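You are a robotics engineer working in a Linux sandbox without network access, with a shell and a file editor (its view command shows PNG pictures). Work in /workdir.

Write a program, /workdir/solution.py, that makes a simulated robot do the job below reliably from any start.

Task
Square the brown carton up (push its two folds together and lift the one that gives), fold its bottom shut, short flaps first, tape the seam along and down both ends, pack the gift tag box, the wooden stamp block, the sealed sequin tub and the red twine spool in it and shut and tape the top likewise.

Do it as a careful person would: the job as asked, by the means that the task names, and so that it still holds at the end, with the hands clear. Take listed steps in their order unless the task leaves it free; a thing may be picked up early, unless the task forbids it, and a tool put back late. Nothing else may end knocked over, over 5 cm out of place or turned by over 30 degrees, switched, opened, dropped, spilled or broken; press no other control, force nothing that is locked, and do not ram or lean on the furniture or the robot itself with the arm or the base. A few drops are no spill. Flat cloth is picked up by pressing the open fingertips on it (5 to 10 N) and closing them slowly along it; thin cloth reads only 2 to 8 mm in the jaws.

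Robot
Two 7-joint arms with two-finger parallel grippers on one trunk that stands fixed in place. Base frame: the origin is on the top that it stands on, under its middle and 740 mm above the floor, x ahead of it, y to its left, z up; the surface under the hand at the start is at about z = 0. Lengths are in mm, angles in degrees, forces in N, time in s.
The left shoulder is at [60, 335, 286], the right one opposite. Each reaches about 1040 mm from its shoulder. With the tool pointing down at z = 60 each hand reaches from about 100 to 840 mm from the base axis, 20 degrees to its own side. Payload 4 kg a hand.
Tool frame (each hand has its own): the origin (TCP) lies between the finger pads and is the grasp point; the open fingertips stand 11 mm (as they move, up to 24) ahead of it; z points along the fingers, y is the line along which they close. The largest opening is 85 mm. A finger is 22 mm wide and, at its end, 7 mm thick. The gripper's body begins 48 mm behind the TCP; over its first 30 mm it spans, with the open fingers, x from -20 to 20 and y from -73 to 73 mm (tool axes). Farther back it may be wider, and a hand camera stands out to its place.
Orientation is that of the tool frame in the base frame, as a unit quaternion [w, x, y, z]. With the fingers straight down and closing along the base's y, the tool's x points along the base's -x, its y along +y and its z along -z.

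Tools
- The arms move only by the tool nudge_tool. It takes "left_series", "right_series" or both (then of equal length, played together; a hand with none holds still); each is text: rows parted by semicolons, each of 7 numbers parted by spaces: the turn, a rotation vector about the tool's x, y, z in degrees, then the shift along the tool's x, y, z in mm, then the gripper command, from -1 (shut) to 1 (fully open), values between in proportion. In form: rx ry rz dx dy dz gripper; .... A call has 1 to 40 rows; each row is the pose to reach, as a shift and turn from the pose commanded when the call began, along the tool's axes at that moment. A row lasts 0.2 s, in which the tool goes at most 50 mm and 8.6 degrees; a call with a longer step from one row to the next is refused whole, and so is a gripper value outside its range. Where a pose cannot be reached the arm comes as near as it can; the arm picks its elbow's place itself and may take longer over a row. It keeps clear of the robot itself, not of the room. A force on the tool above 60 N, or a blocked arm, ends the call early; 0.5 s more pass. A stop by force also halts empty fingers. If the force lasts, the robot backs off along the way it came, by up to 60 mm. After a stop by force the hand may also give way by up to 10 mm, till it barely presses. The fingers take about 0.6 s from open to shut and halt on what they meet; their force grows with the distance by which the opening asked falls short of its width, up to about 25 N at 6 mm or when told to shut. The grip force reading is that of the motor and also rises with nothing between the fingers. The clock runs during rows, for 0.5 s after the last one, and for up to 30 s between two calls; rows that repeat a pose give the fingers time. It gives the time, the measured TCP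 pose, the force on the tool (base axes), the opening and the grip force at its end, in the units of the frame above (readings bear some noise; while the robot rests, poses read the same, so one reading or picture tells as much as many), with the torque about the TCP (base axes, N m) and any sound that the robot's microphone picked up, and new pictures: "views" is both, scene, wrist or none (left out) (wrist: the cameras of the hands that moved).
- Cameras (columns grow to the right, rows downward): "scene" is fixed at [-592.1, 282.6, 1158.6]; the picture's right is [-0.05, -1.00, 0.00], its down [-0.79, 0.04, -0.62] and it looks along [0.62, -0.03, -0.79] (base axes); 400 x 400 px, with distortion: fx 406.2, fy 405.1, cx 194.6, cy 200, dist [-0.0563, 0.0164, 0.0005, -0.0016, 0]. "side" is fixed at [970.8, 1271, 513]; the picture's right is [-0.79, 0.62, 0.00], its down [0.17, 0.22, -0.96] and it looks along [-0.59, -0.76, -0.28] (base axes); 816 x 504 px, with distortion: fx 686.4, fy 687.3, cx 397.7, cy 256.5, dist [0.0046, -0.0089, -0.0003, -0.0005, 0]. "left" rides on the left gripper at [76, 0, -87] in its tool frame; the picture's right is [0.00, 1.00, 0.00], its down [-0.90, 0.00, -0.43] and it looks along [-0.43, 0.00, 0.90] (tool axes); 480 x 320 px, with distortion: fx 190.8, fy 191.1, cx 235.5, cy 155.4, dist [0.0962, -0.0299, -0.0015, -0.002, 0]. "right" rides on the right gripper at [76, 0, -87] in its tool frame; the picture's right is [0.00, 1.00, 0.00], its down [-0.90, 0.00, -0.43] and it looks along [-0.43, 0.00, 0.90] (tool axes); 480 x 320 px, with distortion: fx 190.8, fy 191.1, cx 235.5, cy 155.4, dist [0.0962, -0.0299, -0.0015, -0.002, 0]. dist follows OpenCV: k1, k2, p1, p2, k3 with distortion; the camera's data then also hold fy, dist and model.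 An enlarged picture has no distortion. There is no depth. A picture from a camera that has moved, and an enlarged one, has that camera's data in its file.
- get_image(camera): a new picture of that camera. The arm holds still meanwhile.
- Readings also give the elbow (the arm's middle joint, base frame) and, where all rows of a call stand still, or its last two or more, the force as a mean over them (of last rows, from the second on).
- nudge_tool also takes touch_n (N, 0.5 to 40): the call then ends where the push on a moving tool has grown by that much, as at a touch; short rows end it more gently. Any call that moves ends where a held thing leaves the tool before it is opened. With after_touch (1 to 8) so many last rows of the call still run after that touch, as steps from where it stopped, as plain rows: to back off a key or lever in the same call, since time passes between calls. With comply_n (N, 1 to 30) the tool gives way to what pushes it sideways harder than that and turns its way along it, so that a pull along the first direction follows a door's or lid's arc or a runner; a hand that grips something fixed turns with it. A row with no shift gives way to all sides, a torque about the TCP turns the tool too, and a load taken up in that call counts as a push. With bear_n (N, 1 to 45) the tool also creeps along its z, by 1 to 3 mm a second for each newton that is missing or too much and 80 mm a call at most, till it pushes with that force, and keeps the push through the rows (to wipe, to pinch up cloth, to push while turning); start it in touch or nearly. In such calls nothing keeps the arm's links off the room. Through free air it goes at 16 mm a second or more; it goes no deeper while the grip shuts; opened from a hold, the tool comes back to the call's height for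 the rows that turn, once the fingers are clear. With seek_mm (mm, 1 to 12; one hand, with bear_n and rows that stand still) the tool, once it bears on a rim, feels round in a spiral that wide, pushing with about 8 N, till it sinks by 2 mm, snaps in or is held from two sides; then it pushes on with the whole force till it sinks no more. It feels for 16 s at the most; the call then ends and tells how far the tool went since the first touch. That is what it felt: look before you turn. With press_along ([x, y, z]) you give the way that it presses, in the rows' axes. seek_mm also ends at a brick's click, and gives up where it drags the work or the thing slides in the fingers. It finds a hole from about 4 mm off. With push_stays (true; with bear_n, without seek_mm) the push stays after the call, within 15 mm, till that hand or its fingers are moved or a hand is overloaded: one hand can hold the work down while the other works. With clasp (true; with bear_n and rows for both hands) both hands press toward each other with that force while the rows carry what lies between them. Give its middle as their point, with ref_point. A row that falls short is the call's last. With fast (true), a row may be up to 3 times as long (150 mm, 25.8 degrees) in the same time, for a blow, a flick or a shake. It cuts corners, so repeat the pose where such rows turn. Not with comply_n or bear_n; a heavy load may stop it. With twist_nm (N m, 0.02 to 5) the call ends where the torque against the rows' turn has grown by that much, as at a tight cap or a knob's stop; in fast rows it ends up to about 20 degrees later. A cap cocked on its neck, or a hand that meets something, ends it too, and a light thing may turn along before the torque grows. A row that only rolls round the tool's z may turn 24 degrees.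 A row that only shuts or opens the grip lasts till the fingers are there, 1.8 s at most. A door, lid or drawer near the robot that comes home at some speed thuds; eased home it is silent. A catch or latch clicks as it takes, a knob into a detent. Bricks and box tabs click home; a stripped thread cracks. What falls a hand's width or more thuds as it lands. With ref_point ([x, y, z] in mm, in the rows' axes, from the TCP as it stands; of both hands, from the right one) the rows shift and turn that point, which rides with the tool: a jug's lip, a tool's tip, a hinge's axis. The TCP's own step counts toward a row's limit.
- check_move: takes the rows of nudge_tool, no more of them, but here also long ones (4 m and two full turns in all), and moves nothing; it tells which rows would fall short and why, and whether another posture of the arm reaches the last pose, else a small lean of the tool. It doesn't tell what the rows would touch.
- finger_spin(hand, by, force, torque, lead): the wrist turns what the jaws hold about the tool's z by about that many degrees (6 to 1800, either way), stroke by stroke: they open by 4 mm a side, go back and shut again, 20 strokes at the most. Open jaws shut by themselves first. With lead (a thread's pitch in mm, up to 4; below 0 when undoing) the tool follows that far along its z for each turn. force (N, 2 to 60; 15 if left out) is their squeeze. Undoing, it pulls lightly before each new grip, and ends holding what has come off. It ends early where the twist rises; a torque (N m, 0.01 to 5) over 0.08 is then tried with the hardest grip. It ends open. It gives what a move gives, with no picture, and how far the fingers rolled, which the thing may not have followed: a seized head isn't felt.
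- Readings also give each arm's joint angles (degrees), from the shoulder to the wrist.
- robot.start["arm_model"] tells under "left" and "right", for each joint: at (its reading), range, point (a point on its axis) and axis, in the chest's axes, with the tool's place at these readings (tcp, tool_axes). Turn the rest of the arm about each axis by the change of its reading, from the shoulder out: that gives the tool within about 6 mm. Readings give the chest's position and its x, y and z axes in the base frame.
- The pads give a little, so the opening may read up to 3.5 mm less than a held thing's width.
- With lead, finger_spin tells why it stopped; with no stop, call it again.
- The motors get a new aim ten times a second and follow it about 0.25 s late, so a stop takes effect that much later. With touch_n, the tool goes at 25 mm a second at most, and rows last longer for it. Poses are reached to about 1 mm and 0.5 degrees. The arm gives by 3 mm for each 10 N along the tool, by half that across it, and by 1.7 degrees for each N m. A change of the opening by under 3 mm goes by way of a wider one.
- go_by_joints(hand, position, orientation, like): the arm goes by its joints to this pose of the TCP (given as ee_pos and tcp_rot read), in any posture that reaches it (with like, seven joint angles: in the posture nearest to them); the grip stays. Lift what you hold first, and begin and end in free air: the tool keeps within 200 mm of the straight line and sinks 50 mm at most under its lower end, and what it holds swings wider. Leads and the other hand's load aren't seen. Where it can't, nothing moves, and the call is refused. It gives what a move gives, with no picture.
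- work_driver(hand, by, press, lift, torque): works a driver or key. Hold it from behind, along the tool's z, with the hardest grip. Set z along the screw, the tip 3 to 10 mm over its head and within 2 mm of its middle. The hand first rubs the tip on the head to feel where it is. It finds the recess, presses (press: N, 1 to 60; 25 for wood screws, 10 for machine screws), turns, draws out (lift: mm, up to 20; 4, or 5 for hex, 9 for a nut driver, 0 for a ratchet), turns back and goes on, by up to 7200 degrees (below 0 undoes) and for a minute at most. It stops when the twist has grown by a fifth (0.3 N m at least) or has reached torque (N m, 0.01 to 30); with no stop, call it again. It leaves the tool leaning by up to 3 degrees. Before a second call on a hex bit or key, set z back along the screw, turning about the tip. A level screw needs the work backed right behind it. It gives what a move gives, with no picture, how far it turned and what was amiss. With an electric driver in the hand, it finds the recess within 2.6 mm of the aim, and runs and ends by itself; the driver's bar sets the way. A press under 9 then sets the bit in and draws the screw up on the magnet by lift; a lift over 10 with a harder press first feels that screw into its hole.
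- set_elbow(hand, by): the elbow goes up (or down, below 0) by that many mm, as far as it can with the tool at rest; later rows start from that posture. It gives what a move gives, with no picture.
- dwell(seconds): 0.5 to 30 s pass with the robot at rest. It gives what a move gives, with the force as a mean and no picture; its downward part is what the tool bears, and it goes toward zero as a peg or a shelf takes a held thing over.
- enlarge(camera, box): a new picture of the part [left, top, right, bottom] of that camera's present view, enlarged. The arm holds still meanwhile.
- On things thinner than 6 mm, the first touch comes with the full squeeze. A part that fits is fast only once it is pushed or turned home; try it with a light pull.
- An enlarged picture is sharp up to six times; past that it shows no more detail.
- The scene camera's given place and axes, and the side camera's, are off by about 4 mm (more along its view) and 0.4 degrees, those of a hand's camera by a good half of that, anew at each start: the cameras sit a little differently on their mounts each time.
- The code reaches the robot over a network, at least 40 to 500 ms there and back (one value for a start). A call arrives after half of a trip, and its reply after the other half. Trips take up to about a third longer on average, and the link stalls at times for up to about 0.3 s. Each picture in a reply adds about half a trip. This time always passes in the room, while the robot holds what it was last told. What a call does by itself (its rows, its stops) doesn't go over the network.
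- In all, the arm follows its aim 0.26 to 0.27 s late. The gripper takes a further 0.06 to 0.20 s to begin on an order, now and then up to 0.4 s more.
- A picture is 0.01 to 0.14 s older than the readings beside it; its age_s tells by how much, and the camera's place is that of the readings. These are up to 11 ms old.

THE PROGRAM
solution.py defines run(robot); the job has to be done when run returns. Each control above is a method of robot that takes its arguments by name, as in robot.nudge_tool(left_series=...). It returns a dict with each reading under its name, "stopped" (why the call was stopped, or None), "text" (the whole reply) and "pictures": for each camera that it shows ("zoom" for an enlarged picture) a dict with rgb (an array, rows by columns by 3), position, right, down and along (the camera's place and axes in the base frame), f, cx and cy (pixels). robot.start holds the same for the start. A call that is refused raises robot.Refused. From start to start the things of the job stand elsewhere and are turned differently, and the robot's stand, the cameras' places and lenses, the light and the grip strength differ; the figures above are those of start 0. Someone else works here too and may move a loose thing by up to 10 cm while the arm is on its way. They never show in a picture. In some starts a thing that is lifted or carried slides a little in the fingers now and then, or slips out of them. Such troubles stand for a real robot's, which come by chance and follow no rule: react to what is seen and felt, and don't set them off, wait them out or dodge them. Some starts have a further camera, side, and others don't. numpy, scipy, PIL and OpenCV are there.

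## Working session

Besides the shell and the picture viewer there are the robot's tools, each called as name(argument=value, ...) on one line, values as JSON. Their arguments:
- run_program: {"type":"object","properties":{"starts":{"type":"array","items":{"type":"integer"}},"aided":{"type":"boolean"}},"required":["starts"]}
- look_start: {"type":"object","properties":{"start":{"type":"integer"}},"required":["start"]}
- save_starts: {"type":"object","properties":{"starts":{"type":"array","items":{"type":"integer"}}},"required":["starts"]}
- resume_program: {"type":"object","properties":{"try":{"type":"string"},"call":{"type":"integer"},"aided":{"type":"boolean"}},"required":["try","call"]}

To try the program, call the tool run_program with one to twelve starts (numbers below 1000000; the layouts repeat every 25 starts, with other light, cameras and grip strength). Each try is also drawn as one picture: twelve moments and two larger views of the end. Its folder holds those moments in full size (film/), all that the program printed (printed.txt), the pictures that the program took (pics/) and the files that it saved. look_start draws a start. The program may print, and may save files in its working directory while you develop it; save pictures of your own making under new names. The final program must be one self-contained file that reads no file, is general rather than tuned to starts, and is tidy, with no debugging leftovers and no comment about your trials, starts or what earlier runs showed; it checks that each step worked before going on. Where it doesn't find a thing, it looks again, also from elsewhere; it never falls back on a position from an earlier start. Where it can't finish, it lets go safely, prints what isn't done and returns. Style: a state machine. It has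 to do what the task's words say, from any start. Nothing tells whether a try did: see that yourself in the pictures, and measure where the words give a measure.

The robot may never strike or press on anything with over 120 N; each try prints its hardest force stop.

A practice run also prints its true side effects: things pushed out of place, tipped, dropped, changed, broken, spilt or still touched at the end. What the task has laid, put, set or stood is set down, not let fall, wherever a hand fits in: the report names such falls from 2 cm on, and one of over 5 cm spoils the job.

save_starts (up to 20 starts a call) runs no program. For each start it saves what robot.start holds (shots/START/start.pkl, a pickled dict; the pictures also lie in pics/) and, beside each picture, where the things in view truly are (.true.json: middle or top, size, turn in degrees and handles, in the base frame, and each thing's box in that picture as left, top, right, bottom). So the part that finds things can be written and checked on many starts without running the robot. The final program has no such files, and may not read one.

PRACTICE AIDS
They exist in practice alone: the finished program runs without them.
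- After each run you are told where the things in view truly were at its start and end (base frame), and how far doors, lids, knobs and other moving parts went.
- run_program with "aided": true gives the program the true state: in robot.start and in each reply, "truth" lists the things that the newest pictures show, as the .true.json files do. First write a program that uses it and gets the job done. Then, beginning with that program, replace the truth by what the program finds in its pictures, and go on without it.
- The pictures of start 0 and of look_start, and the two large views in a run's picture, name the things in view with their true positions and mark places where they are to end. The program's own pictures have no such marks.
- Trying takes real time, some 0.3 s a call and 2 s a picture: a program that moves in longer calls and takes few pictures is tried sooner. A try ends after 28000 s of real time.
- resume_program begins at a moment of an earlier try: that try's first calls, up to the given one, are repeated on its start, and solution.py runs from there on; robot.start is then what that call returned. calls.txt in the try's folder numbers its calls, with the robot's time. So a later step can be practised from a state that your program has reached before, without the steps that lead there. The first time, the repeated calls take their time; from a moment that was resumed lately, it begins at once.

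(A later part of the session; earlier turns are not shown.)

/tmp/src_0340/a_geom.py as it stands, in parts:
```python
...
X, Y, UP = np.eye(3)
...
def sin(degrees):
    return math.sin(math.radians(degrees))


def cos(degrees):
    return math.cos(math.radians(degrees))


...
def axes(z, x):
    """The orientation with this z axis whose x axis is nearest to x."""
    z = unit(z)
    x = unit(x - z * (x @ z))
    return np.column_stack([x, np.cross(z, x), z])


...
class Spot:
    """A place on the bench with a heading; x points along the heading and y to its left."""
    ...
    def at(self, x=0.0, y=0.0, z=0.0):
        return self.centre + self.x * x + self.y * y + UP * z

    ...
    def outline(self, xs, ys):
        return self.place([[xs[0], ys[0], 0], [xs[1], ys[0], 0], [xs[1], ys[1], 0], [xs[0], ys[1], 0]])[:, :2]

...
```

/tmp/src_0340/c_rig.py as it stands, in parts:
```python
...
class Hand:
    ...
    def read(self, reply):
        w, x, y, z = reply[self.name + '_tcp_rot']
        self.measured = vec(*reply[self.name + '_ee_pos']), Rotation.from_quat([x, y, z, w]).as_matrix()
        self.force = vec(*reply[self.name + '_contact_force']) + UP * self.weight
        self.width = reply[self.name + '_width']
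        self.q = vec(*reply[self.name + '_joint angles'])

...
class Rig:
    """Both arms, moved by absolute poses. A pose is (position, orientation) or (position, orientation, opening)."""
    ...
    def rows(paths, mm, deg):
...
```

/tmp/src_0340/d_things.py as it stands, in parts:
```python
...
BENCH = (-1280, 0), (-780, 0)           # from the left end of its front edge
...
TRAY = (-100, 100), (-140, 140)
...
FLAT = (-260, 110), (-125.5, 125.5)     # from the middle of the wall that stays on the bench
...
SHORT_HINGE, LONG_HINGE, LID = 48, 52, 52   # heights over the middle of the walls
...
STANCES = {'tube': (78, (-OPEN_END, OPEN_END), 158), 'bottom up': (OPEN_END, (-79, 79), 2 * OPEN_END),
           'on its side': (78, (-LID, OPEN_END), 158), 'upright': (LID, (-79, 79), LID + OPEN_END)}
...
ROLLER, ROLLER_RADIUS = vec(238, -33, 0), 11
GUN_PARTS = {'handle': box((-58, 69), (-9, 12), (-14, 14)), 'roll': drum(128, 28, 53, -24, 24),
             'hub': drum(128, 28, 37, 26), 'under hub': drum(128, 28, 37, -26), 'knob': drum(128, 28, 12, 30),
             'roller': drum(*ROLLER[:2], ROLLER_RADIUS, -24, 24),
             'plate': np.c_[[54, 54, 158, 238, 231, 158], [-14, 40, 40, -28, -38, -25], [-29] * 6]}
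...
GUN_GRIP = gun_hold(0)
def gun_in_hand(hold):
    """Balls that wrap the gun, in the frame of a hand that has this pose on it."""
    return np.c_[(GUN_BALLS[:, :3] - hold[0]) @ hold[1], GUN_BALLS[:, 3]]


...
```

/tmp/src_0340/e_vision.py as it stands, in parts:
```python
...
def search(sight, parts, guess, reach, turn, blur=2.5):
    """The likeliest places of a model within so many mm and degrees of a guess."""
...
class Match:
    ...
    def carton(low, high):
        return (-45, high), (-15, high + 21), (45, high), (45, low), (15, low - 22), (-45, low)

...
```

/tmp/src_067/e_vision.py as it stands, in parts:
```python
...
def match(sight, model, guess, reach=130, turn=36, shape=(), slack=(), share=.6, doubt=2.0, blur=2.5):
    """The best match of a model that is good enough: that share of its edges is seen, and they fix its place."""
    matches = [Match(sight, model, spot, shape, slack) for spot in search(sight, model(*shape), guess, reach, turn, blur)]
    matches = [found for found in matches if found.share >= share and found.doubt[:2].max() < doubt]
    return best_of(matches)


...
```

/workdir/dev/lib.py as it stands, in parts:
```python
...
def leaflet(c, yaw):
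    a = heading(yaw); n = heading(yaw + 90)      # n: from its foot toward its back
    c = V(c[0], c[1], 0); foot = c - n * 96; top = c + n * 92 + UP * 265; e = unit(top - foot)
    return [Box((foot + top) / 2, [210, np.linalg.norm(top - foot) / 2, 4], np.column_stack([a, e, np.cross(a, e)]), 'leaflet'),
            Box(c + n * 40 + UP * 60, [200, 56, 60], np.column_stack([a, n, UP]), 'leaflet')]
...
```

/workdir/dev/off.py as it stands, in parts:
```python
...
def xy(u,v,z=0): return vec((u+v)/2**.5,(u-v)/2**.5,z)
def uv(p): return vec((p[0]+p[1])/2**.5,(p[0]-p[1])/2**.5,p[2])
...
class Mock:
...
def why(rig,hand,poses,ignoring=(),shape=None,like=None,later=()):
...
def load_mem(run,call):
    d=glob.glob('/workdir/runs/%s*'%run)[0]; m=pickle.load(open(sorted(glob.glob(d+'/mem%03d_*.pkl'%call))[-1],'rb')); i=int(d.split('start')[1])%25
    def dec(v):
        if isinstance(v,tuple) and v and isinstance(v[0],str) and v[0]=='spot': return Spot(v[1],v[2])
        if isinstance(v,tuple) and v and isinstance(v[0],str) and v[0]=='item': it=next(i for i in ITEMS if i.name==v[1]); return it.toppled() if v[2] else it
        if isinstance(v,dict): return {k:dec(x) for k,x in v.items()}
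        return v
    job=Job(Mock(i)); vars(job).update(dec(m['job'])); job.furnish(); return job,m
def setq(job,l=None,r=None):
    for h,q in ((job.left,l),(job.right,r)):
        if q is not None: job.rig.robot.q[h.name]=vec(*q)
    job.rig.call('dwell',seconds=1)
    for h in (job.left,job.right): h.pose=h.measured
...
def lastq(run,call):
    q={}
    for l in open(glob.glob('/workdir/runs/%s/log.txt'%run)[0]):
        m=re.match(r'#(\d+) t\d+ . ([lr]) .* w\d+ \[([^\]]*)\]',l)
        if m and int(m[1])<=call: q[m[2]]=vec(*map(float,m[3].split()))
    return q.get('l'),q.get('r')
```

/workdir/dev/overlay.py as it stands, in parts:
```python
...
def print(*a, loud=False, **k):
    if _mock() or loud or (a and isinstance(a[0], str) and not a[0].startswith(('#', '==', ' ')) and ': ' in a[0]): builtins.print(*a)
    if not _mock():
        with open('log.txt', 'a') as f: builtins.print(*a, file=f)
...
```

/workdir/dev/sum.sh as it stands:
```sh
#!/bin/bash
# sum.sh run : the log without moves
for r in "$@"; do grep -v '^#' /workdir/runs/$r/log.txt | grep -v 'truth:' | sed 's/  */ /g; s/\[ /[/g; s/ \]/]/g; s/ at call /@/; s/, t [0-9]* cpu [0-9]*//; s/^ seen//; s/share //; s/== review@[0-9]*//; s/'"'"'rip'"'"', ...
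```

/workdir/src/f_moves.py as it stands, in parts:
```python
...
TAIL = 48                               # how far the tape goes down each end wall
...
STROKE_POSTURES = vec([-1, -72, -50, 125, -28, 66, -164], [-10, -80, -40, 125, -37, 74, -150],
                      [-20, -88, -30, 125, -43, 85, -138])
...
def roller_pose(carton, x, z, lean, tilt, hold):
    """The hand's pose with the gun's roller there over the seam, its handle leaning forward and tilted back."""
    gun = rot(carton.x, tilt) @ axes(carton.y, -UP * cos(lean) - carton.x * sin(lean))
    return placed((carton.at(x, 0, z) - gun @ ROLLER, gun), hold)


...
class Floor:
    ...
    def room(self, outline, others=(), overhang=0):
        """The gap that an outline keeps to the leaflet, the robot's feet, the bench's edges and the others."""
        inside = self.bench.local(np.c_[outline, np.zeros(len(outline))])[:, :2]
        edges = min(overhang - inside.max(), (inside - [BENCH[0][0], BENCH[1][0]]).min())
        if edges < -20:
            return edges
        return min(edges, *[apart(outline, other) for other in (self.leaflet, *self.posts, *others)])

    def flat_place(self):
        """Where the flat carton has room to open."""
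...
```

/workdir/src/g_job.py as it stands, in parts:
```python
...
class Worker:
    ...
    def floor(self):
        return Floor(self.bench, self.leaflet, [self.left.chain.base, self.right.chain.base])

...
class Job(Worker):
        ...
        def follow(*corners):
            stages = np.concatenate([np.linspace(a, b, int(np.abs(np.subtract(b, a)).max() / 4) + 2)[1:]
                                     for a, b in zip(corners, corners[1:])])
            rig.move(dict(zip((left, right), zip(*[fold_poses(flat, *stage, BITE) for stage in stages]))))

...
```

```bash
cd /workdir && awk '/== place_flat at call 31/,/== place_flat at call 83/' runs/083_start248/log.txt | cut -c1-170; cat > dev/t3.py <<'E'
exec(open('/workdir/dev/off.py').read())
from PIL import Image, ImageDraw
job,m=load_mem('083_start248',83); floor=job.floor; goal=floor.flat_place(); print(goal.centre,uv(goal.centre),goal.yaw, floor.room(goal.outline(*FLAT),overhang=30), 'now', floor.room(job.carton.outline(*FLAT),overhang=30), job.leaflet.centre, job.leaflet.yaw)
im=Image.new('RGB',(700,600),'white'); d=ImageDraw.Draw(im); P=lambda o:[(350-p[1]*.6,520-p[0]*.6) for p in o]
for o,c in [(job.bench.outline(*BENCH),'black'),(floor.leaflet,'blue'),(job.tray.outline(*TRAY),'green'),*[(p,'grey') for p in floor.posts],(job.carton.outline(*FLAT),'orange'),(goal.outline(*FLAT),'red')]: d.polygon(P(o),outline=c)
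W=Image.new('RGB',(1300,600),'white'); W.paste(im,(0,0)); W.paste(Image.open(sorted(glob.glob('/workdir/runs/083_start248/film/*'))[-3]).convert('RGB').resize((600,600)),(700,0)); W.save('/workdir/dev/m.png')
E
python3 dev/t3.py; ls runs/083_start248/film
```

```text
== place_flat at call 31, t 104 cpu 29
#32 t120 n r [-51.7 340.  302.9] F [-0.5  0.2 -0.2] w85 [-14 -24 -19 123  -7  79  95]  
#33 t121 n r [-48.1 319.2 300.6] F [ 1.1 -0.6  0.6] w85 [ -7 -24 -19 124  -8  79 108]  
#34 t124 g r [-47.8 318.6 301.6] F [0.3 0.4 0.1] w85 [ 24 -22  -2 124  -1  78  92]  
#35 t126 n r [-60.2 251.  300.2] F [-0.4  0.4  0.3] w85 [ 47 -25  -5 125  -2  79 129]  
    seen carton  [ -4.4 220.3] yaw 96.0 [0.8] share 0.80 n 126 err [ 1.9 -1.9 -0. ]
    truth: carton [-7, 221, 2] yaw -84 tilt 0, left wall=2
#37 t137 n l [ 689.4 -365.1  366. ] F [ 0.8 -0.5 -0.2] w85 [-29  24  56  75 -14  90  45]  
#38 t138 n r [-25.  226.6 266.5] F [ 0.2 -0.2  0.5] w85 [ 39 -20 -18 129  -3  67 102]  
#39 t140 g r [-24.4 227.1 266. ] F [ 0.9  0.2 -0.2] w85 [ 13 -24 -32 128 -11  69 117]  
#40 t142 n r [ 14.1 230.  214.8] F [-0.1  0.5  0. ] w85 [ -2 -13 -52 131  -8  54  89]  
#41 t144 g r [ 14.5 229.  215.1] F [ 0.   0.3 -0.5] w85 [-24 -25 -60 131 -22  60 111]  
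#42 t146 n r [ 49.6 265.3 127.9] F [-0.4  0.4  0.7] w85 [-75 -28 -98 136 -40  48 102]  
#43 t151 n r [ 50.  264.   22.1] F [-0.1  0.4  2.1] w85 [-100  -41 -127  143  -76   33  134]  stopped in row 3 (right hand): touch
#44 t153 n r [ 49.9 263.9  21.7] F [ 0.7 -0.6 10.1] w86 [-100  -41 -127  143  -76   33  134]  
#45 t161 n r [420.8  93.3  20.9] F [-2.5  1.5  8.2] w86 [ -99  -72 -119   58  -58   76   14]  the right forearm leant on something, up to 8 N
#46 t162 n r [419.7  94.   46.5] F [-1.3  0.8 -3.9] w85 [ -99  -70 -119   58  -57   78   13]  stopped in row 3 (right hand): the held thing left the tool
== place_flat at call 46, t 162 cpu 34
#47 t166 n r [337.8 450.1 301.4] F [ 0.1 -0.1  0. ] w85 [-114  -51 -100   63  -37   88   22]  
#48 t168 g r [335.7 451.  296.4] F [ 0.2 -0.1 -0.6] w85 [-115  -48 -108   64  -30   85   18]  
#49 t170 n l [ 635.1 -114.8  331.5] F [ 0.4 -0.5 -1.2] w85 [  4  13  52  92 -14  84  10]  
#50 t173 g l [ 635.4 -115.8  331.1] F [-0.7 -0.1  0.6] w85 [-16  10  26  92  -9  82   3]  
#51 t176 n l [380.8  27.  302.1] F [-0.2  1.1 -0.5] w85 [ 14  -8  -4 115  -1  73 -55]  
#52 t178 g l [380.5  26.8 300.9] F [-0.5 -0.9 -0.8] w85 [  2  -8 -14 115  -2  73 -53]  
    seen carton  [390.3  22.4] yaw 59.4 [2.] share 0.93 n 134 err [2.3 0.4 0.4]
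    truth: carton [388, 23, 2] yaw -121 tilt 0, left wall=2
#54 t183 n l [ 520.1 -245.2  362.9] F [ 1.1 -0.5 -0.7] w85 [-14 -31  18 120  21  68 -43]  
#55 t185 g l [ 521.2 -245.2  361. ] F [0.6 0.4 0.5] w85 [ 16 -38  26 121  35  79 -65]  
#56 t186 n l [ 525.4 -282.8  353.6] F [ 0.7 -0.4  1.3] w85 [ 14 -41  30 122  38  78 -65]  
#57 t190 n r [332.3  37.  128.4] F [1.3 0.3 0.2] w85 [ -87  -55 -125   71  -43   75   20]  
#58 t191 g r [332.1  37.4 128.8] F [ 0.1 -0.5 -0.8] w85 [ -89  -53 -130   72  -40   73   18]  
#59 t196 n r [332.1  37.8  23.5] F [-0.5  0.6  1.1] w85 [ -90  -61 -134   77  -46   61   23]  stopped in row 3 (right hand): touch
#60 t198 n r [332.3  37.3  23.2] F [-3.3  1.9 10.6] w86 [ -90  -61 -134   77  -46   61   23]  
#61 t200 n r [358.1  25.   22.8] F [-3.6  1.3  9.7] w86 [ -91  -65 -131   69  -48   67    6]  
#62 t202 n r [357.   25.4 127.7] F [ 0.4 -0.2 -0.2] w86 [ -90  -57 -126   64  -44   78    3]  
== place_flat at call 62, t 202 cpu 36
#63 t205 n r [323.4 324.6 327.1] F [-0.3  0.   0.2] w86 [-110  -42 -110   63  -36   97  -11]  
#64 t208 n l [376.8  13.6 300.2] F [ 0.3  0.  -0.8] w85 [ 24 -10   4 117   1  73 -96]  
    seen carton  [408.   13.8] yaw 55.9 [2.1] share 0.87 n 131 err [ 3.3  1.8 -0.1]
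    truth: carton [405, 16, 2] yaw -124 tilt 0, left wall=2
#66 t214 n l [ 509.  -242.3  440.8] F [-0.7 -0.3 -0.1] w85 [ 16 -36  46  97  11  94 -76]  
#67 t215 g l [ 509.8 -241.2  440.8] F [-0.4  0.3 -1. ] w85 [ 27 -42  43  96  18  96 -88]  
#68 t218 n r [348.9  23.5 129.5] F [0.2 1.3 0.4] w86 [ -90  -56 -128   66  -42   76   13]  
#69 t224 n r [349.5  24.7  23.4] F [-0.6 -0.3  1.1] w86 [ -90  -64 -132   71  -47   65   17]  stopped in row 3 (right hand): touch
#70 t225 n r [350.   24.6  23.1] F [-3.9  1.5 10. ] w86 [ -90  -64 -132   71  -47   65   17]  
#71 t227 n r [357.7  25.   22.9] F [-4.9  0.1 11.9] w86 [ -90  -65 -130   69  -49   67    7]  
#72 t229 n r [357.7  25.8 127.5] F [0.1 0.2 0.1] w85 [ -90  -58 -125   65  -45   78    4]  
== place_flat at call 72, t 229 cpu 40
#73 t232 n r [558.4 256.8 323.5] F [ 0.6 -0.8 -0.3] w85 [-120  -49 -123   51  -63   72  -13]  
#74 t235 n l [369.3   6.6 300.5] F [-0.1 -0.9  0.2] w85 [  31  -12    9  118    2   74 -126]  
#75 t236 g l [370.9   6.3 301.6] F [-0.1 -0.1  0.7] w85 [  38  -12   15  118    3   74 -128]  
    seen carton  [408.4  13.7] yaw 55.7 [2.] share 0.94 n 142 err [ 3.1  2.7 -0.3]
    truth: carton [406, 17, 2] yaw -124 tilt 0, left wall=2
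#77 t243 n l [ 575.7 -258.   458.6] F [-0.1  0.   0.2] w85 [  19  -40   45   98   19   81 -129]  
#78 t244 g l [ 575.9 -257.   459.8] F [-0.2  1.1  0.3] w85 [  23  -43   43   98   23   83 -135]  
#79 t247 n r [349.4  25.8 129.8] F [0.5 0.4 0.2] w85 [ -89  -56 -126   66  -43   76   14]  
#80 t252 n r [348.7  24.   23.5] F [-0.1  0.1  1.1] w85 [ -90  -64 -130   71  -49   66   18]  stopped in row 3 (right hand): touch
#81 t254 n r [349.1  24.   23.2] F [-3.4  0.4 10.1] w85 [ -90  -64 -130   71  -49   66   18]  
#82 t256 n r [358.9  23.3  22.7] F [-4.   0.  11.1] w86 [ -90  -66 -128   68  -50   68    8]  
#83 t257 n r [359.   23.8 127.1] F [-0.4 -0.5 -0.6] w85 [ -90  -59 -124   63  -46   79    4]  
== place_flat at call 83, t 257 cpu 43
[314. 280.   0.] [420.  24.   0.] 45.0 39.232318513678905 now 39.232318513678905 [ 405.4 -208.9    0. ] 101.50733279584024
00_0s.png
01_24s.png
02_56s.png
03_83s.png
04_104s.png
05_137s.png
06_173s.png
07_208s.png
08_252s.png
09_298s.png
10_354s.png
11_406s.png
```

View /workdir/dev/m.png

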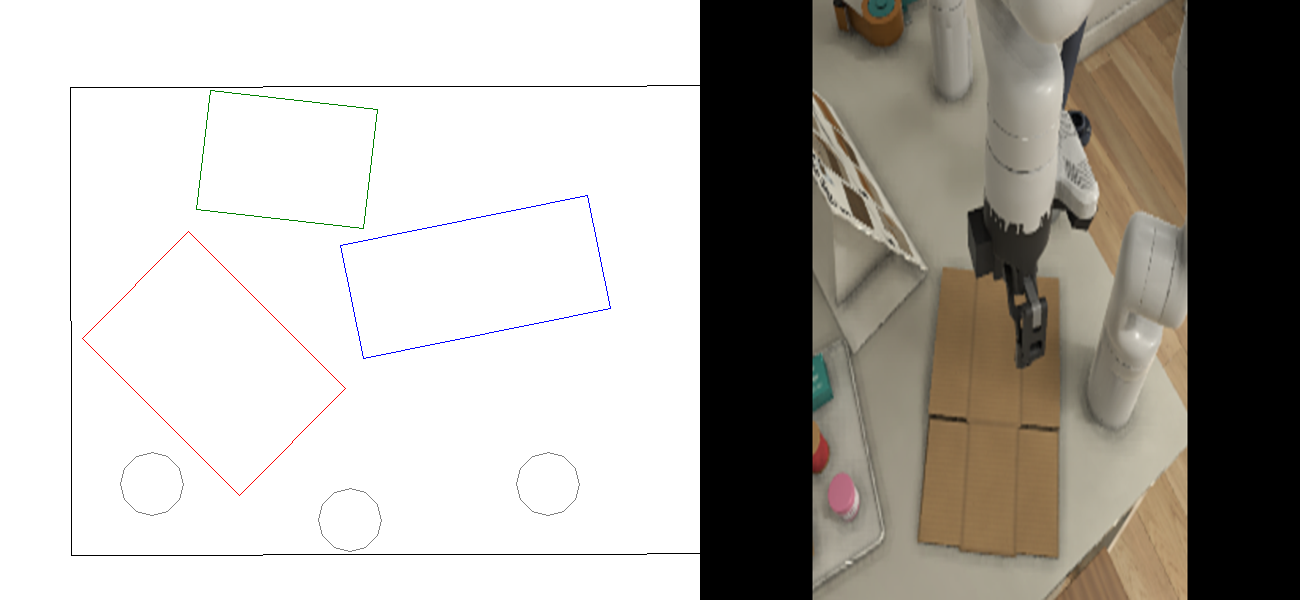

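```bash
cd /workdir && for r in runs/07[01]_* runs/080_* runs/083_*; do echo -n "$(basename $r | sed 's/_start/s/'): "; W=2000 dev/sum.sh $(basename $r) | grep '^place_flat' | sed -E 's/.*carton \[([^]]*)\] yaw ([-0-9.]*).*/(\1 \2)/' | sed 's/\.[0-9]*//g' | tr '\n' ' '; echo; done | awk -F'(' 'NF>4' | cut -c1-200
```

```text
071s116: (180 -36 32) (179 -36 32) (577 -9 48) (580 -5 44) 
071s118: (191 -28 19) (416 25 43) (407 25 43) (379 17 58) (353 22 56) 
080s131: (24 207 79) (408 47 56) (419 25 49) (419 22 47) 
083s248: (-4 220 96) (390 22 59) (408 13 55) (408 13 55) (410 14 55) (411 14 54) (413 15 54) (413 18 54) 
```

```bash
cd /workdir && awk '/== pick at call 278/,/== recover at call 331/' runs/083_start255/log.txt | cut -c1-190; awk '/== hold_seam at call 513/,/== recover at call 535/' runs/083_start255/log.txt | cut -c1-260
```

```text
== pick at call 278, t 711 cpu 76
#279 t715 n l [529.1  93.  384.8] F [ 0.7  0.1 -0.7] w85 [ -46   12  -48   85   -5   84 -156]  
#280 t717 g l [530.1  93.1 384.5] F [ 0.  -0.8 -0.2] w85 [ -28    8  -24   85  -10   85 -151]  
#281 t719 n l [639.9 204.8 252.9] F [-0.3 -0.3 -0.8] w85 [ -13   35  -20   70    4   76 -161]  
#282 t721 g l [640.6 203.4 251.1] F [0.6 0.7 0.3] w85 [   2   34    8   71  -12   77 -150]  
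#283 t722 n l [660.9 240.7 197. ] F [0.7 0.1 0.5] w85 [   8   42   10   66   -7   73 -153]  
#284 t724 g l [661.1 241.1 196.9] F [-0.8  0.4 -0.5] w85 [  13   42   19   66  -14   74 -149]  
    seen gift tag box  [658.6 229.8] yaw -41.4  share 1.00 n 64 err [-0.   0.2 -0.4]
#286 t737 n l [657.8 214.8 145.5] F [-0.9 -0.6  0.7] w70 [   0   35    7   91  -21   45 -120]  
#288 t742 n l [657.7 214.6  92.2] F [ 0.1 -0.1 -0.2] w70 [  -1   40    5   94  -23   38 -116]  
#289 t745 n l [656.6 216.1  32.9] F [-0.4 -0.1  1.2] w70 [  -2   46    3   96  -26   31 -113]  
#290 t747 n l [656.5 216.   33.3] F [-0.6  0.8 -0.3] w53 [  -2   46    3   96  -26   31 -113]  
width 53.0
#291 t749 n l [658.9 215.2 144.3] F [-0.2  0.1 -1.2] w53 [   0   36    7   91  -21   46 -120]  
== stow at call 291, t 749 cpu 91
    in hand [-10.7  -0.1  16.6] 0
#293 t756 n l [483.  138.3 243.1] F [-0.9 -0.2 -1.1] w53 [-24  28 -33  92  -6  75  -4]  
#294 t758 g l [483.9 137.5 242.4] F [-0.9  0.5 -1.1] w53 [-39  40 -64  91  13  77 -23]  
#295 t763 n l [440.5  30.  240.8] F [-0.6 -0.1 -1.4] w53 [ -48   39 -111  125   50   84   54]  
#296 t764 g l [439.7  29.7 239.8] F [-0.1 -0.2  0. ] w53 [ -44   44 -113  125   52   89   49]  
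#297 t773 n l [458.6  29.6  60. ] F [ 0.4  0.6 -1.7] w53 [-29  60 -81 141  83  75  26]  
#298 t775 n l [459.1  30.1  44.6] F [ 0.3 -0.1 -0.2] w53 [-28  62 -78 142  87  74  24]  stopped in row 1 (left hand): touch
set True 5.600000000000001
#299 t776 n l [459.7  30.6  44.4] F [0.1 0.2 0.8] w53 [-28  62 -78 142  87  74  24]  stopped in row 1 (left hand): touch
set True 5.399999999999999
#300 t778 n l [438.5  30.6 239.5] F [-0.1  0.5 -0.7] w53 [ -46   42 -112  125   51   87   50]  
#301 t783 n l [ 658.4 -150.1  329.8] F [-0.6 -0.8 -0.1] w53 [ -97   70 -124   92   47   98   64]  
#302 t785 g l [ 657.3 -149.5  328.8] F [ 0.1  0.9 -0.8] w53 [-108   48  -98   92   23   80   90]  
#303 t789 n r [461.5 -45.8 478.3] F [ 0.1 -0.1 -0.2] w85 [ -67  -31 -127   96  -14  -17   72]  
#304 t792 g r [462.  -46.  478.9] F [0.2 0.8 0.9] w85 [ -61  -36 -114   96   10  -17   42]  
#305 t797 n r [370.5  51.8 386. ] F [-0.1  0.1  0.3] w85 [ -88  -42 -107   52  131  -94   26]  
    seen carton upright [417.5  33.6] yaw 44.7 [ 0.  -0.2 -0.2  3.8] share 0.96 n 131 err [-3.4 -5.2 -0.3]
    truth: carton [424, 105, 52] yaw -135 tilt 90, front B=90.1, left wall=87.9, right B=89.8
#307 t803 n r [363.1 307.7 327.7] F [ 0.6  0.4 -0.4] w85 [-100  -41  -97   77  127  -83   14]  
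#308 t804 g r [364.7 307.7 326.9] F [-0.6  0.6 -0.4] w85 [-100  -50  -82   77  115  -93   20]  
#309 t808 n l [435.2  33.1 240.1] F [-0.1 -0.1 -1. ] w53 [ -64   18 -104  125   36   64   77]  
#310 t810 g l [435.6  34.  240.2] F [-0.4  0.4 -1.2] w53 [ -46   40 -111  124   50   85   52]  
#311 t819 n l [451.9  33.   60. ] F [ 0.  -0.1 -0.5] w53 [-26  54 -76 142  83  68  26]  stopped in row 5 (left hand): touch
#312 t820 n l [452.9  33.7  59.3] F [ 0.8 -0.2  0.5] w53 [-26  54 -76 141  83  68  26]  stopped in row 1 (left hand): touch
set True 20.299999999999997
#313 t821 n l [452.7  34.1  59. ] F [ 0.3 -1.1  0.9] w53 [-26  54 -75 141  84  68  25]  stopped in row 1 (left hand): touch
set True 20.0
#314 t824 n l [436.   33.1 240.5] F [ 0.5  0.5 -1.4] w53 [ -48   38 -110  124   49   83   54]  
#315 t828 n l [655.8 -48.2 331.5] F [-0.5 -0.1 -1.3] w53 [ -96   47 -113  105   48   72   27]  
#316 t830 g l [655.8 -48.8 329.7] F [-0.1 -0.2 -0.7] w53 [-101   38 -106  105   37   64   37]  
#317 t832 n r [365.6  49.8 386.1] F [-0.4  0.5  0.7] w85 [ -85  -49  -88   53  116 -102   31]  
#318 t834 g r [366.9  53.2 385.8] F [ 0.1 -0.8  0.6] w85 [-86 -45 -97  53 124 -98  29]  
    seen carton upright [418.4  33.3] yaw 44.9 [-0.2 -0.2  0.4  3.4] share 0.93 n 124 err [-3.1 -4.2 -0.1]
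    truth: carton [424, 106, 52] yaw -135 tilt 90, left B=89.8, left wall=87.9, right B=89.8
#320 t839 n r [104.1 -95.6 414.2] F [-0.1  0.3  0.2] w85 [-46 -29 -90  80 125 -97  23]  
#321 t843 n l [437.3  32.  238.1] F [0.2 0.5 0.3] w53 [ -54   30 -106  125   46   74   63]  
#322 t844 g l [437.3  33.9 240.1] F [ 0.8  0.3 -0.4] w53 [ -47   40 -111  124   50   85   52]  
#323 t852 n l [461.9  32.1  59.1] F [-0.8 -0.3 -0.5] w53 [-28  54 -75 141  84  68  27]  
#324 t854 n l [462.2  32.4  59. ] F [-0.2 -0.2  0.7] w53 [-28  54 -75 141  84  68  27]  stopped in row 1 (left hand): touch
set True 20.0
#325 t855 n l [462.3  32.7  58.5] F [-0.5  0.2 -0.3] w53 [-28  54 -75 141  84  68  28]  stopped in row 1 (left hand): touch
set True 19.5
#326 t857 n l [436.2  32.7 240.7] F [ 0.4  0.2 -0.8] w53 [ -48   37 -110  124   49   82   54]  
#327 t862 n l [ 672.  -164.8  292.1] F [-0.3 -0.8 -1. ] w53 [-107   80 -135  121   72   84   61]  
#328 t865 n r [368.4  52.6 386.7] F [-0.6  1.1  0.3] w85 [-87 -46 -97  52 123 -98  29]  
    seen carton upright [424.   33.3] yaw 44.4 [-0.6 -0.2  0.2  3.5] share 0.94 n 124 err [-3.7 -5.   0.4]
    truth: carton [429, 105, 52] yaw -136 tilt 90, left B=89.8, left wall=87.9, right B=89.8
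#330 t870 n r [336.8 357.4 327.9] F [ 0.4  0.8 -0.7] w85 [-110  -49  -91   64  127 -101   17]  
#331 t873 n l [536.  -35.2 246.5] F [-0.5 -0.6  1. ] w0 [ -80   60 -125  125   57   86   55]  heard: thud | stopped in row 7 (left hand): the held thing left the tool heard: thud | stopped i
stow: the load slipped out of the fingers
== recover at call 331, t 873 cpu 105
== hold_seam at call 513, t 1362 cpu 180
#514 t1365 n r [384.2  54.8 384.1] F [-0.4  0.  -0.4] w85 [-90 -46 -99  48 123 -98  26]  
    seen carton upright [431.7  38.7] yaw 40.1 [78.2 77.7 52.1 53.2] share 1.00 n 159 err [-3.3 -2.8  0.1]
    truth: carton [431, 113, 52] yaw -140 tilt 90, back T=52.6, front B=90, front T=52.9, left T=88.7, left wall=87.8, right B=89.7, right T=88.7
tilt 0
#516 t1370 n r [365.1 269.2 330.9] F [ 0.1 -0.3  0.2] w85 [-100  -50  -92   60  130  -98   27]  
#517 t1380 n l [148.1  12.7 265.8] F [-0.4  0.2 -0.1] w23 [   1  -77  -47  134  -36   62 -154]  
#518 t1381 g l [146.7  12.2 267.4] F [ 0.1 -0.7  0.3] w23 [   3  -75  -49  134  -34   60 -158]  
#520 t1385 n r [477.9  46.7 219.1] F [-0.3 -0.1  0.2] w85 [-106  -60 -115   45  108  -90   34]  
#521 t1386 g r [478.4  47.2 220.3] F [-0.1  0.2  0. ] w85 [-106  -60 -116   45  110  -90   34]  
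#522 t1387 n r [478.1  45.9 174.7] F [ 0.1 -0.5 -0.5] w85 [-105  -63 -116   50  107  -86   38]  
#523 t1390 n r [477.   49.8 133.2] F [ 0.  -0.4  9.2] w33 [-104  -65 -118   55  106  -81   42]  
#524 t1393 n r [478.6  49.  123.5] F [-2.8  1.  21.7] w38 [-104  -66 -118   56  105  -80   42]  
== tape at call 524, t 1393 cpu 186
    in hand [-22.   -0.4 -22.1] [ 37.3 -17.2  49.7] planned [-20.8   0.  -21.7] [ 38.4 -17.   47.4]
#526 t1395 n l [164.7  14.5 220.4] F [0.3 0.4 0.4] w23 [   1  -79  -52  142  -42   56 -152] oF [-2.1  0.1 21.9] 
#527 t1397 n l [178.6  15.4 219.5] F [-1.  -0.6  0. ] w23 [   0  -77  -51  144  -42   53 -149] oF [-0.9  0.9 22.7] left hand out of reach, approached as far as the arm can: row 1 (row 1: joint 4 at its end (1 is at the shoulder); short by 8.0 mm and 0.0 degree
tape: a pose is out of reach
== recover at call 527, t 1397 cpu 186
    truth: carton [429, 108, 52] yaw -139 tilt 90, back B=90, back T=88.7, front B=90, front T=90.3, left B=89.7, left T=90, left wall=87.8, right T=90
#529 t1403 n r [477.9  46.5 117.2] F [ 0.1 -2.9 15.2] w55 [-103  -66 -118   56  105  -80   42]  
#530 t1407 n r [476.2  48.9 157.7] F [1.  1.7 0.8] w56 [-104  -64 -116   53  106  -84   39]  stopped in row 2 (right hand): the held thing left the tool
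#531 t1411 n r [477.1  49.  243.3] F [ 0.4 -0.3  0.2] w50 [-106  -59 -113   44  107  -92   33]  
== review at call 531, t 1411 cpu 186
== put_gun_down at call 531, t 1411 cpu 186
    in hand [-22.5   0.  -22.2] [ 37.8 -17.3  49.5] planned [-20.8   0.  -21.7] [ 38.4 -17.   47.4]
#533 t1423 n l [-237.  -159.7  191.4] F [0.1 0.4 0.6] w23 [  -2  -71 -104   63  -18   89  -93]  heard: snap
#534 t1425 g l [-238.4 -159.   191. ] F [-0.2  0.5  0.4] w23 [ -1 -81 -84  62 -35  95 -82]  
#535 t1427 n l [-214.5 -166.    67. ] F [-6.4  3.  39.8] w0 [  4 -92 -88  71 -42  86 -87]  
put_gun_down: the load slipped out of the fingers
== recover at call 535, t 1427 cpu 189
```

```bash
cd /workdir && python3 - <<'E'
import glob,re,numpy as np
np.set_printoptions(precision=1,suppress=True,linewidth=170)
L=[];R=[];rows=[]
for f in sorted(glob.glob('runs/07[01]_*/log.txt')+glob.glob('runs/08[03]_*/log.txt')):
    st=None;last=None;right=None;tilt=None;q4=0
    for l in open(f):
        m=re.match(r'== (\w+)',l)
        if m: st=m[1]
        m=re.search(r'seen carton (bottom up|upright) \[([^\]]*)\] yaw (\S+) .* err \[([^\]]*)\]',l)
        if m:
            e=np.array(m[4].split(),float); p=np.r_[np.array(m[2].split(),float),float(m[3])]
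            if st=='hold_seam': right=(e,p,m[1]); q4=0
            else: last=e
        m=re.match(r'tilt (\d+)$',l)
        if m: tilt=int(m[1])
        m=re.match(r'#(\d+) t\d+ . l .* w\d+ \[([^\]]*)\]',l)
        if m and st=='tape': q4=max(q4,float(m[2].split()[3]))
        m=re.match(r'wall (\S+) (\S+)',l)
        if m and right and last is not None:
            L.append(last);R.append(right[0]); rows.append((f.split('/')[1],right[2][0],right[1],tilt,last,right[0],float(m[1]),float(m[2]),q4))
L=np.array(L);R=np.array(R)
print(len(L),'left mean/sd/max',L.mean(0),L.std(0),abs(L).max(0),' right',R.mean(0),R.std(0),abs(R).max(0))
T=np.array([r[6:] for r in rows]); print('touch',np.percentile(T[:,0],[0,10,50,90,100]),'near',np.percentile(T[:,1],[0,10,50,90,100]),'touch+err',np.percentile(T[:,0]+R[:,0],[0,10,50,90,100]))
for s in 'bu':
    print(s,'q4',np.percentile([r[8] for r in rows if r[1]==s],[0,10,50,90,100]),'tilts',np.bincount([r[3] for r in rows if r[1]==s]))
for r in rows:
    if r[8]>=144 or abs(r[4][:2]).max()>4: print(*r[:6],'%.0f %.0f %d'%r[6:])
E
python3 - <<'E'
exec(open('/workdir/dev/off.py').read())
print(Rig(Mock(0)).left.chain.limits)
E
```

```text
72 left mean/sd/max [1.  0.4 0.1] [1.5 1.  0.5] [4.8 3.1 1.2]  right [-3.1 -1.   0. ] [1.8 1.1 0.4] [7.7 3.3 1.1]
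touch [-125.4 -122.5 -119.  -115.6 -113.3] near [-118.2 -114.4 -111.1 -105.6 -102.9] touch+err [-126.8 -124.8 -122.3 -119.5 -117.9]
b q4 [131. 133. 134. 136. 136.] tilts [38]
u q4 [141. 143. 144. 145. 145.] tilts [32  0  1  1]
070_start100 u [418.3  37.7  41.3] 0 [1.1 1.4 0.1] [-3.8 -1.8 -0.7] -116 -108 144
070_start102 b [412.9  38.4  38.4] 0 [ 4.8 -1.  -0. ] [-0.9 -0.  -0.6] -119 -108 136
070_start102 u [425.6  36.   41.8] 0 [ 4.4 -1.4  0.8] [-0.8  0.1  0.8] -121 -115 144
070_start103 u [415.9  36.   40.8] 0 [-0.5 -0.5  0.5] [-5.4 -2.4 -0.2] -116 -104 144
070_start107 u [420.5  38.1  41.3] 0 [ 1.1 -0.6  0.8] [-2.5 -1.4  0.3] -118 -110 144
070_start110 u [417.6  34.1  41.3] 0 [ 1.1 -0.4  0.7] [-5.1 -1.1  0.3] -116 -107 144
070_start123 u [421.7  36.   41.9] 0 [1.4 0.3 0.3] [-2.6 -0.8 -0.1] -117 -108 144
071_start101 u [418.2  36.8  41.1] 0 [-0.  -0.6  0.4] [-4.8 -1.7  0.1] -117 -107 144
071_start116 u [418.7  36.8  41.4] 0 [2.9 1.1 0.2] [-4.  -3.1 -0.6] -119 -108 144
071_start119 u [421.6  38.   41.4] 0 [ 1.7 -0.5  0. ] [-1.3 -2.  -0.6] -119 -108 144
071_start120 u [418.8  34.5  41. ] 0 [2.3 1.5 0.4] [-5.5  0.5  0. ] -116 -108 144
071_start121 u [418.9  37.6  40.8] 0 [ 2.5 -0.3  0.2] [-4.4 -1.8 -0.2] -116 -107 144
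071_start122 u [419.7  36.7  40.4] 0 [ 3.3 -1.  -0.4] [-3.8 -0.9 -0.6] -114 -106 145
080_start125 u [419.3  37.9  41.2] 0 [1.5 0.6 0.5] [-4.1 -2.1  0.2] -116 -105 144
080_start127 u [420.3  35.3  41.4] 0 [1.7 0.7 0.9] [-3.9 -0.2  0.4] -122 -111 144
080_start128 u [420.4  33.2  40.7] 0 [1.2 0.3 0.2] [-3.8 -0.9 -0.3] -119 -111 144
080_start129 u [427.9  27.9  40.4] 2 [-2.8  3.1 -0.2] [-2.1  0.3 -0.6] -125 -116 144
080_start129 u [423.   22.6  39.4] 3 [ 2.3  0.6 -0.3] [-2.5 -0.2 -0.6] -117 -109 144
080_start132 u [420.6  39.4  40.7] 0 [ 1.1 -0.8 -0.1] [-3.2 -2.1 -0.3] -116 -107 144
080_start133 u [422.   35.4  42.3] 0 [1.9 0.1 0.6] [-4.2 -1.6  0.3] -114 -103 145
083_start212 u [418.9  38.7  40.8] 0 [ 1.1 -0.4  0.6] [-2.6 -0.7 -0.2] -118 -104 145
083_start214 u [418.3  35.8  41. ] 0 [2.6 0.5 0.4] [-5.7 -1.5 -0. ] -115 -105 145
083_start216 u [420.3  36.   39.9] 0 [ 1.  -0.9 -0.6] [-3.6 -1.5 -1.1] -118 -108 145
083_start223 u [423.6  38.2  41. ] 0 [4.1 0.1 0. ] [-1.9 -1.6 -0. ] -117 -108 145
083_start255 u [427.6  26.6  42.6] 0 [-0.8  0.2  0.2] [-6.2 -2.1  0.6] -115 -105 144
[[-175.  175.]
 [-126.  126.]
 [-175.  175.]
 [   2.  145.]
 [-175.  175.]
 [-117.  117.]
 [-175.  175.]]
```

```bash
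cd /workdir && cat > dev/t3.py <<'E'
exec(open('/workdir/dev/off.py').read())
job,m=load_mem('083_start255',524); l,r=lastq('083_start255',518); setq(job,l,r); rig=job.rig; h=job.left
h.load=gun_in_hand(GUN_GRIP); h.width=23
for stance in ('upright','bottom up'):
  lid=STANCES[stance][0]+LID; top=lid+11
  for c in (Spot(xy(423,37),41),Spot(xy(435,41),40)):
    for lean,tilt in ((-30,0),(-30,3),(-33,0),(-36,0),(-40,0)):
        out=[]
        for x,z,le in ((-153,lid,lean),(-111,lid-TAIL,lean),(-111,lid-5,lean),(-111,top,lean+4),(-102,top,lean+8),(-85,top,(lean+8)*.54-10*.46),(-65,top,-10),(0,top,0)):
            q,_=h.chain.follow(roller_pose(c,x,z,le,tilt,GUN_GRIP),h.q,20); out.append(q[0,3])
        poses=[roller_pose(c,x,z,le,tilt,GUN_GRIP) for x,z,le in ((-153,lid,lean),(-111,lid-TAIL,lean),(-111,top,lean+4))]
        lim=h.chain.limits.copy(); h.chain.limits[3,1]=170
        print(stance,uv(c.centre)[:2],lean,tilt,np.round(out,1),why(rig,h,poses,('carton','other arm'),like=STROKE_POSTURES)); h.chain.limits=lim
# gun's nearest approach to the wall and bench
for lean in (-30,-36,-40):
    c=Spot((0,0),0); gun=axes(c.y,-UP*cos(lean)-c.x*sin(lean)); o=c.at(-123,0,104-TAIL)-gun@ROLLER
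    print(lean,{n:(round((o+p@gun.T)[:,0].max()+112),round((o+p@gun.T)[:,2].min())) for n,p in GUN_PARTS.items()})
E
python3 dev/t3.py; grep -n "^def axes" -A6 src/a_geom.py
```

```text
upright [423.  37.] -30 0 [132.4 143.7 138.9 138.  139.7 141.4 141.4 134.8] 25 own ball 26 step 2/5 [ -16  -91  -31  133  -46   82 -134]
upright [423.  37.] -30 3 [131.1 142.2 137.3 136.2 137.7 139.2 139.  132.7] 34 own ball 26 step 2/5 [ -18  -89  -33  131  -46   82 -133]
upright [423.  37.] -33 0 [131.  142.1 137.8 137.2 139.2 141.4 141.4 134.8] 30 own ball 23 step 4/5 [  -6  -87  -44  131  -41   71 -149]
upright [423.  37.] -36 0 [129.5 140.3 136.6 136.3 138.6 141.4 141.4 134.8] 36 own ball 23 step 4/5 [  -6  -90  -46  130  -41   73 -150]
upright [423.  37.] -40 0 [127.5 137.8 134.8 134.8 137.5 141.3 141.4 134.8] 33 bracket ball 42 step 0/5 [  -6  -94  -49  128  -42   75 -152]
upright [435.  41.] -30 0 [134.7 146.1 141.1 139.8 141.2 142.4 141.5 133.6] 12 own ball 26 step 2/5 [ -15  -90  -30  135  -45   80 -131]
upright [435.  41.] -30 3 [133.4 144.6 139.4 138.  139.2 140.1 139.2 131.5] 22 own ball 26 step 2/5 [ -18  -87  -32  134  -46   80 -130]
upright [435.  41.] -33 0 [133.5 144.6 140.1 139.2 140.9 142.5 141.5 133.6] 21 own ball 23 step 4/5 [ -15  -94  -31  134  -45   81 -133]
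upright [435.  41.] -36 0 [132.1 143.  139.  138.5 140.5 142.6 141.5 133.6] 26 own ball 23 step 4/5 [ -15  -97  -33  133  -46   83 -135]
upright [435.  41.] -40 0 [130.1 140.6 137.4 137.3 139.7 142.7 141.5 133.6] 34 own ball 23 step 4/5 [  -5  -93  -49  130  -41   72 -149]
bottom up [423.  37.] -30 0 [123.2 134.9 129.  126.9 127.7 128.4 127.7 121.9] 37 own ball 23 step 2/5 [ -17  -82  -26  124  -40   84 -134]
bottom up [423.  37.] -30 3 [121.5 133.2 127.2 124.9 125.7 126.3 125.4 119.7] 45 own ball 23 step 2/5 [ -19  -80  -28  122  -40   84 -133]
bottom up [423.  37.] -33 0 [122.4 134.1 128.6 126.7 127.7 128.6 127.7 121.9] 42 own ball 23 step 2/5 [ -17  -85  -27  123  -40   84 -135]
bottom up [423.  37.] -36 0 [121.7 133.  128.1 126.5 127.7 128.8 127.7 121.9] 48 own ball 23 step 2/5 [ -17  -88  -29  122  -40   85 -135]
bottom up [423.  37.] -40 0 [120.6 131.9 127.4 126.1 127.5 129.  127.7 121.9] 35 mast ball 18 step 0/5 [ -17  -93  -31  121  -41   86 -137]
bottom up [435.  41.] -30 0 [125.2 136.9 130.8 128.4 128.9 129.2 127.8 120.8] 26 own ball 23 step 2/5 [ -16  -81  -25  126  -39   82 -131]
bottom up [435.  41.] -30 3 [123.5 135.1 129.  126.4 126.8 127.  125.6 118.7] 35 own ball 23 step 2/5 [ -18  -78  -27  124  -39   82 -130]
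bottom up [435.  41.] -33 0 [124.6 136.3 130.6 128.4 129.1 129.5 127.8 120.8] 30 own ball 23 step 2/5 [ -16  -84  -26  125  -39   82 -132]
bottom up [435.  41.] -36 0 [124.  135.5 130.3 128.3 129.3 129.7 127.8 120.8] 35 own ball 23 step 2/5 [ -16  -87  -28  124  -40   83 -133]
bottom up [435.  41.] -40 0 [123.  134.4 129.7 128.1 129.3 130.1 127.8 120.8] 43 own ball 23 step 2/5 [ -16  -92  -30  123  -40   84 -134]
-30 {'handle': (-116, 180), 'roll': (-66, 69), 'hub': (-82, 84), 'under hub': (-82, 84), 'knob': (-107, 109), 'roller': (0, 45), 'plate': (-10, 54)}
-36 {'handle': (-130, 166), 'roll': (-72, 56), 'hub': (-88, 72), 'under hub': (-88, 72), 'knob': (-113, 97), 'roller': (0, 45), 'plate': (-11, 53)}
-40 {'handle': (-138, 157), 'roll': (-76, 48), 'hub': (-92, 64), 'under hub': (-92, 64), 'knob': (-117, 89), 'roller': (0, 45), 'plate': (-12, 53)}
68:def axes(z, x):
69-    """The orientation with this z axis whose x axis is nearest to x."""
70-    z = unit(z)
71-    x = unit(x - z * (x @ z))
72-    return np.column_stack([x, np.cross(z, x), z])
73-
74-
```

```bash
cd /workdir && grep -n -B14 -A12 'the hands land' runs/083_start214/log.txt | cut -c1-220; grep -n "get_image" runs/081_start212/calls.txt | awk '{print $1}' | cut -d: -f1 | tr '\n' ' '; wc -l runs/081_start212/calls.txt
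```

```text
98-    seen carton  [374.6 -13.1] yaw 55.0 [88.1] share 0.94 n 120 err [3.6 0.5 0. ]
99-    truth: carton [371, -12, 2] yaw -125 tilt 0, left wall=88
100-opened 88.05726708211903
101-== roll at call 80, t 224 cpu 42
102-#81 t227 n l [532.4 -27.4 290.7] F [ 0.1  0.3 -0.1] w0 [-66  36 -67  91   8  93 -34] oF [-0.4  0.6  2.6] 
103-#82 t229 g l [532.7 -24.9 290.5] F [ 0.8 -0.1  0.7] w0 [-51  25 -37  92  -4  92 -17] oF [0.2 0.4 3.4] 
104-#83 t230 n l [533.4 -30.3 248.4] F [-0.1 -0.8  0.6] w0 [-54  31 -40  95  -2  88  -2] oF [-1.3  1.3  3. ] 
105-#84 t232 g l [532.8 -30.1 249. ] F [ 0.6 -0.8  1.1] w0 [-41  27 -20  95  -8  89   7] oF [-0.4  0.9  2.9] 
106-#85 t233 n l [536.9 -41.4 208.9] F [ 0.   0.1 -1.5] w0 [-46  31 -23  98  -6  83  25] oF [0.2 0.4 3.2] 
107-#86 t235 g l [536.  -42.1 207.8] F [ 0.3  0.  -0.9] w0 [-31  29  -1  99 -14  85  35] oF [-0.5  1.2  3.4] 
108-#87 t242 n r [206.8  16.1 206.8] F [-0.2  0.4  0.8] w0 [ -77  -16 -160  122   44   16  155]  
109-#88 t244 g r [207.7  16.7 207.9] F [ 0.1 -0.7 -0.6] w0 [ -72  -16 -153  122   37   15  162]  
110-#89 t246 n l [530.5 -42.1 160.2] F [ 1.  -0.3  0.6] w0 [-31  33  -1 103 -14  77  37]  stopped in row 2 (right hand): touch
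111-#89 t246 n r [213.5  14.2 164.4] F [-0.3 -1.  -0.4] w0 [ -68  -24 -146  124   40    5  156]  
112:roll: the hands land on the carton
113-== recover at call 89, t 246 cpu 43
114-    truth: carton [377, 2, 2] yaw -117 tilt 0, left wall=81.6
115-#91 t254 n l [245.9 182.9 399.6] F [-0.4 -0.6  0.6] w85 [  2  18 -67  79  17  94 158]  
116-    seen leaflet  [257.3 261.6] yaw 53.9  share 0.85 n 234 err [ 2.4  1.8 -0.1]
117-== review at call 92, t 254 cpu 46
118-#93 t265 n l [368.5   5.7 384.8] F [-0.1  0.2 -0.6] w85 [-33 -14 -39 101  -7  94 -66]  
119-#94 t268 n l [371.9 -11.2 372.4] F [-0.1 -0.4 -0.3] w85 [ -57  -25  -41  106  -16   93 -117]  
120-#95 t269 g l [372.1 -11.7 372.4] F [-0.3 -0.4  0.4] w85 [ -64  -28  -42  106  -18   95 -111]  
121-    seen carton tube [357.7   7.7] yaw 62.6 [1.9 1.3 0.  1.3] share 0.89 n 154 err [-9.   0.6 -0.4]
122-    truth: carton [377, 2, 2] yaw -117 tilt 0, left wall=81.6
123-== roll at call 96, t 269 cpu 48
124-#97 t277 n l [516.3 -42.9 206.4] F [-0.4  0.2  0. ] w0 [-67  36 -53 104   3  77   5]  
3 8 14 19 28 30 42 63 74 81 90 119 124 134 138 185 192 194 196 198 212 214 223 234 236 244 247 252 267 269 271 284 299 304 306 308 321 331 335 338 340 353 363 367 376 410 413 420 424 471 478 481 485 488 502 505 514 516 runs/081_start212/calls.txt
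```

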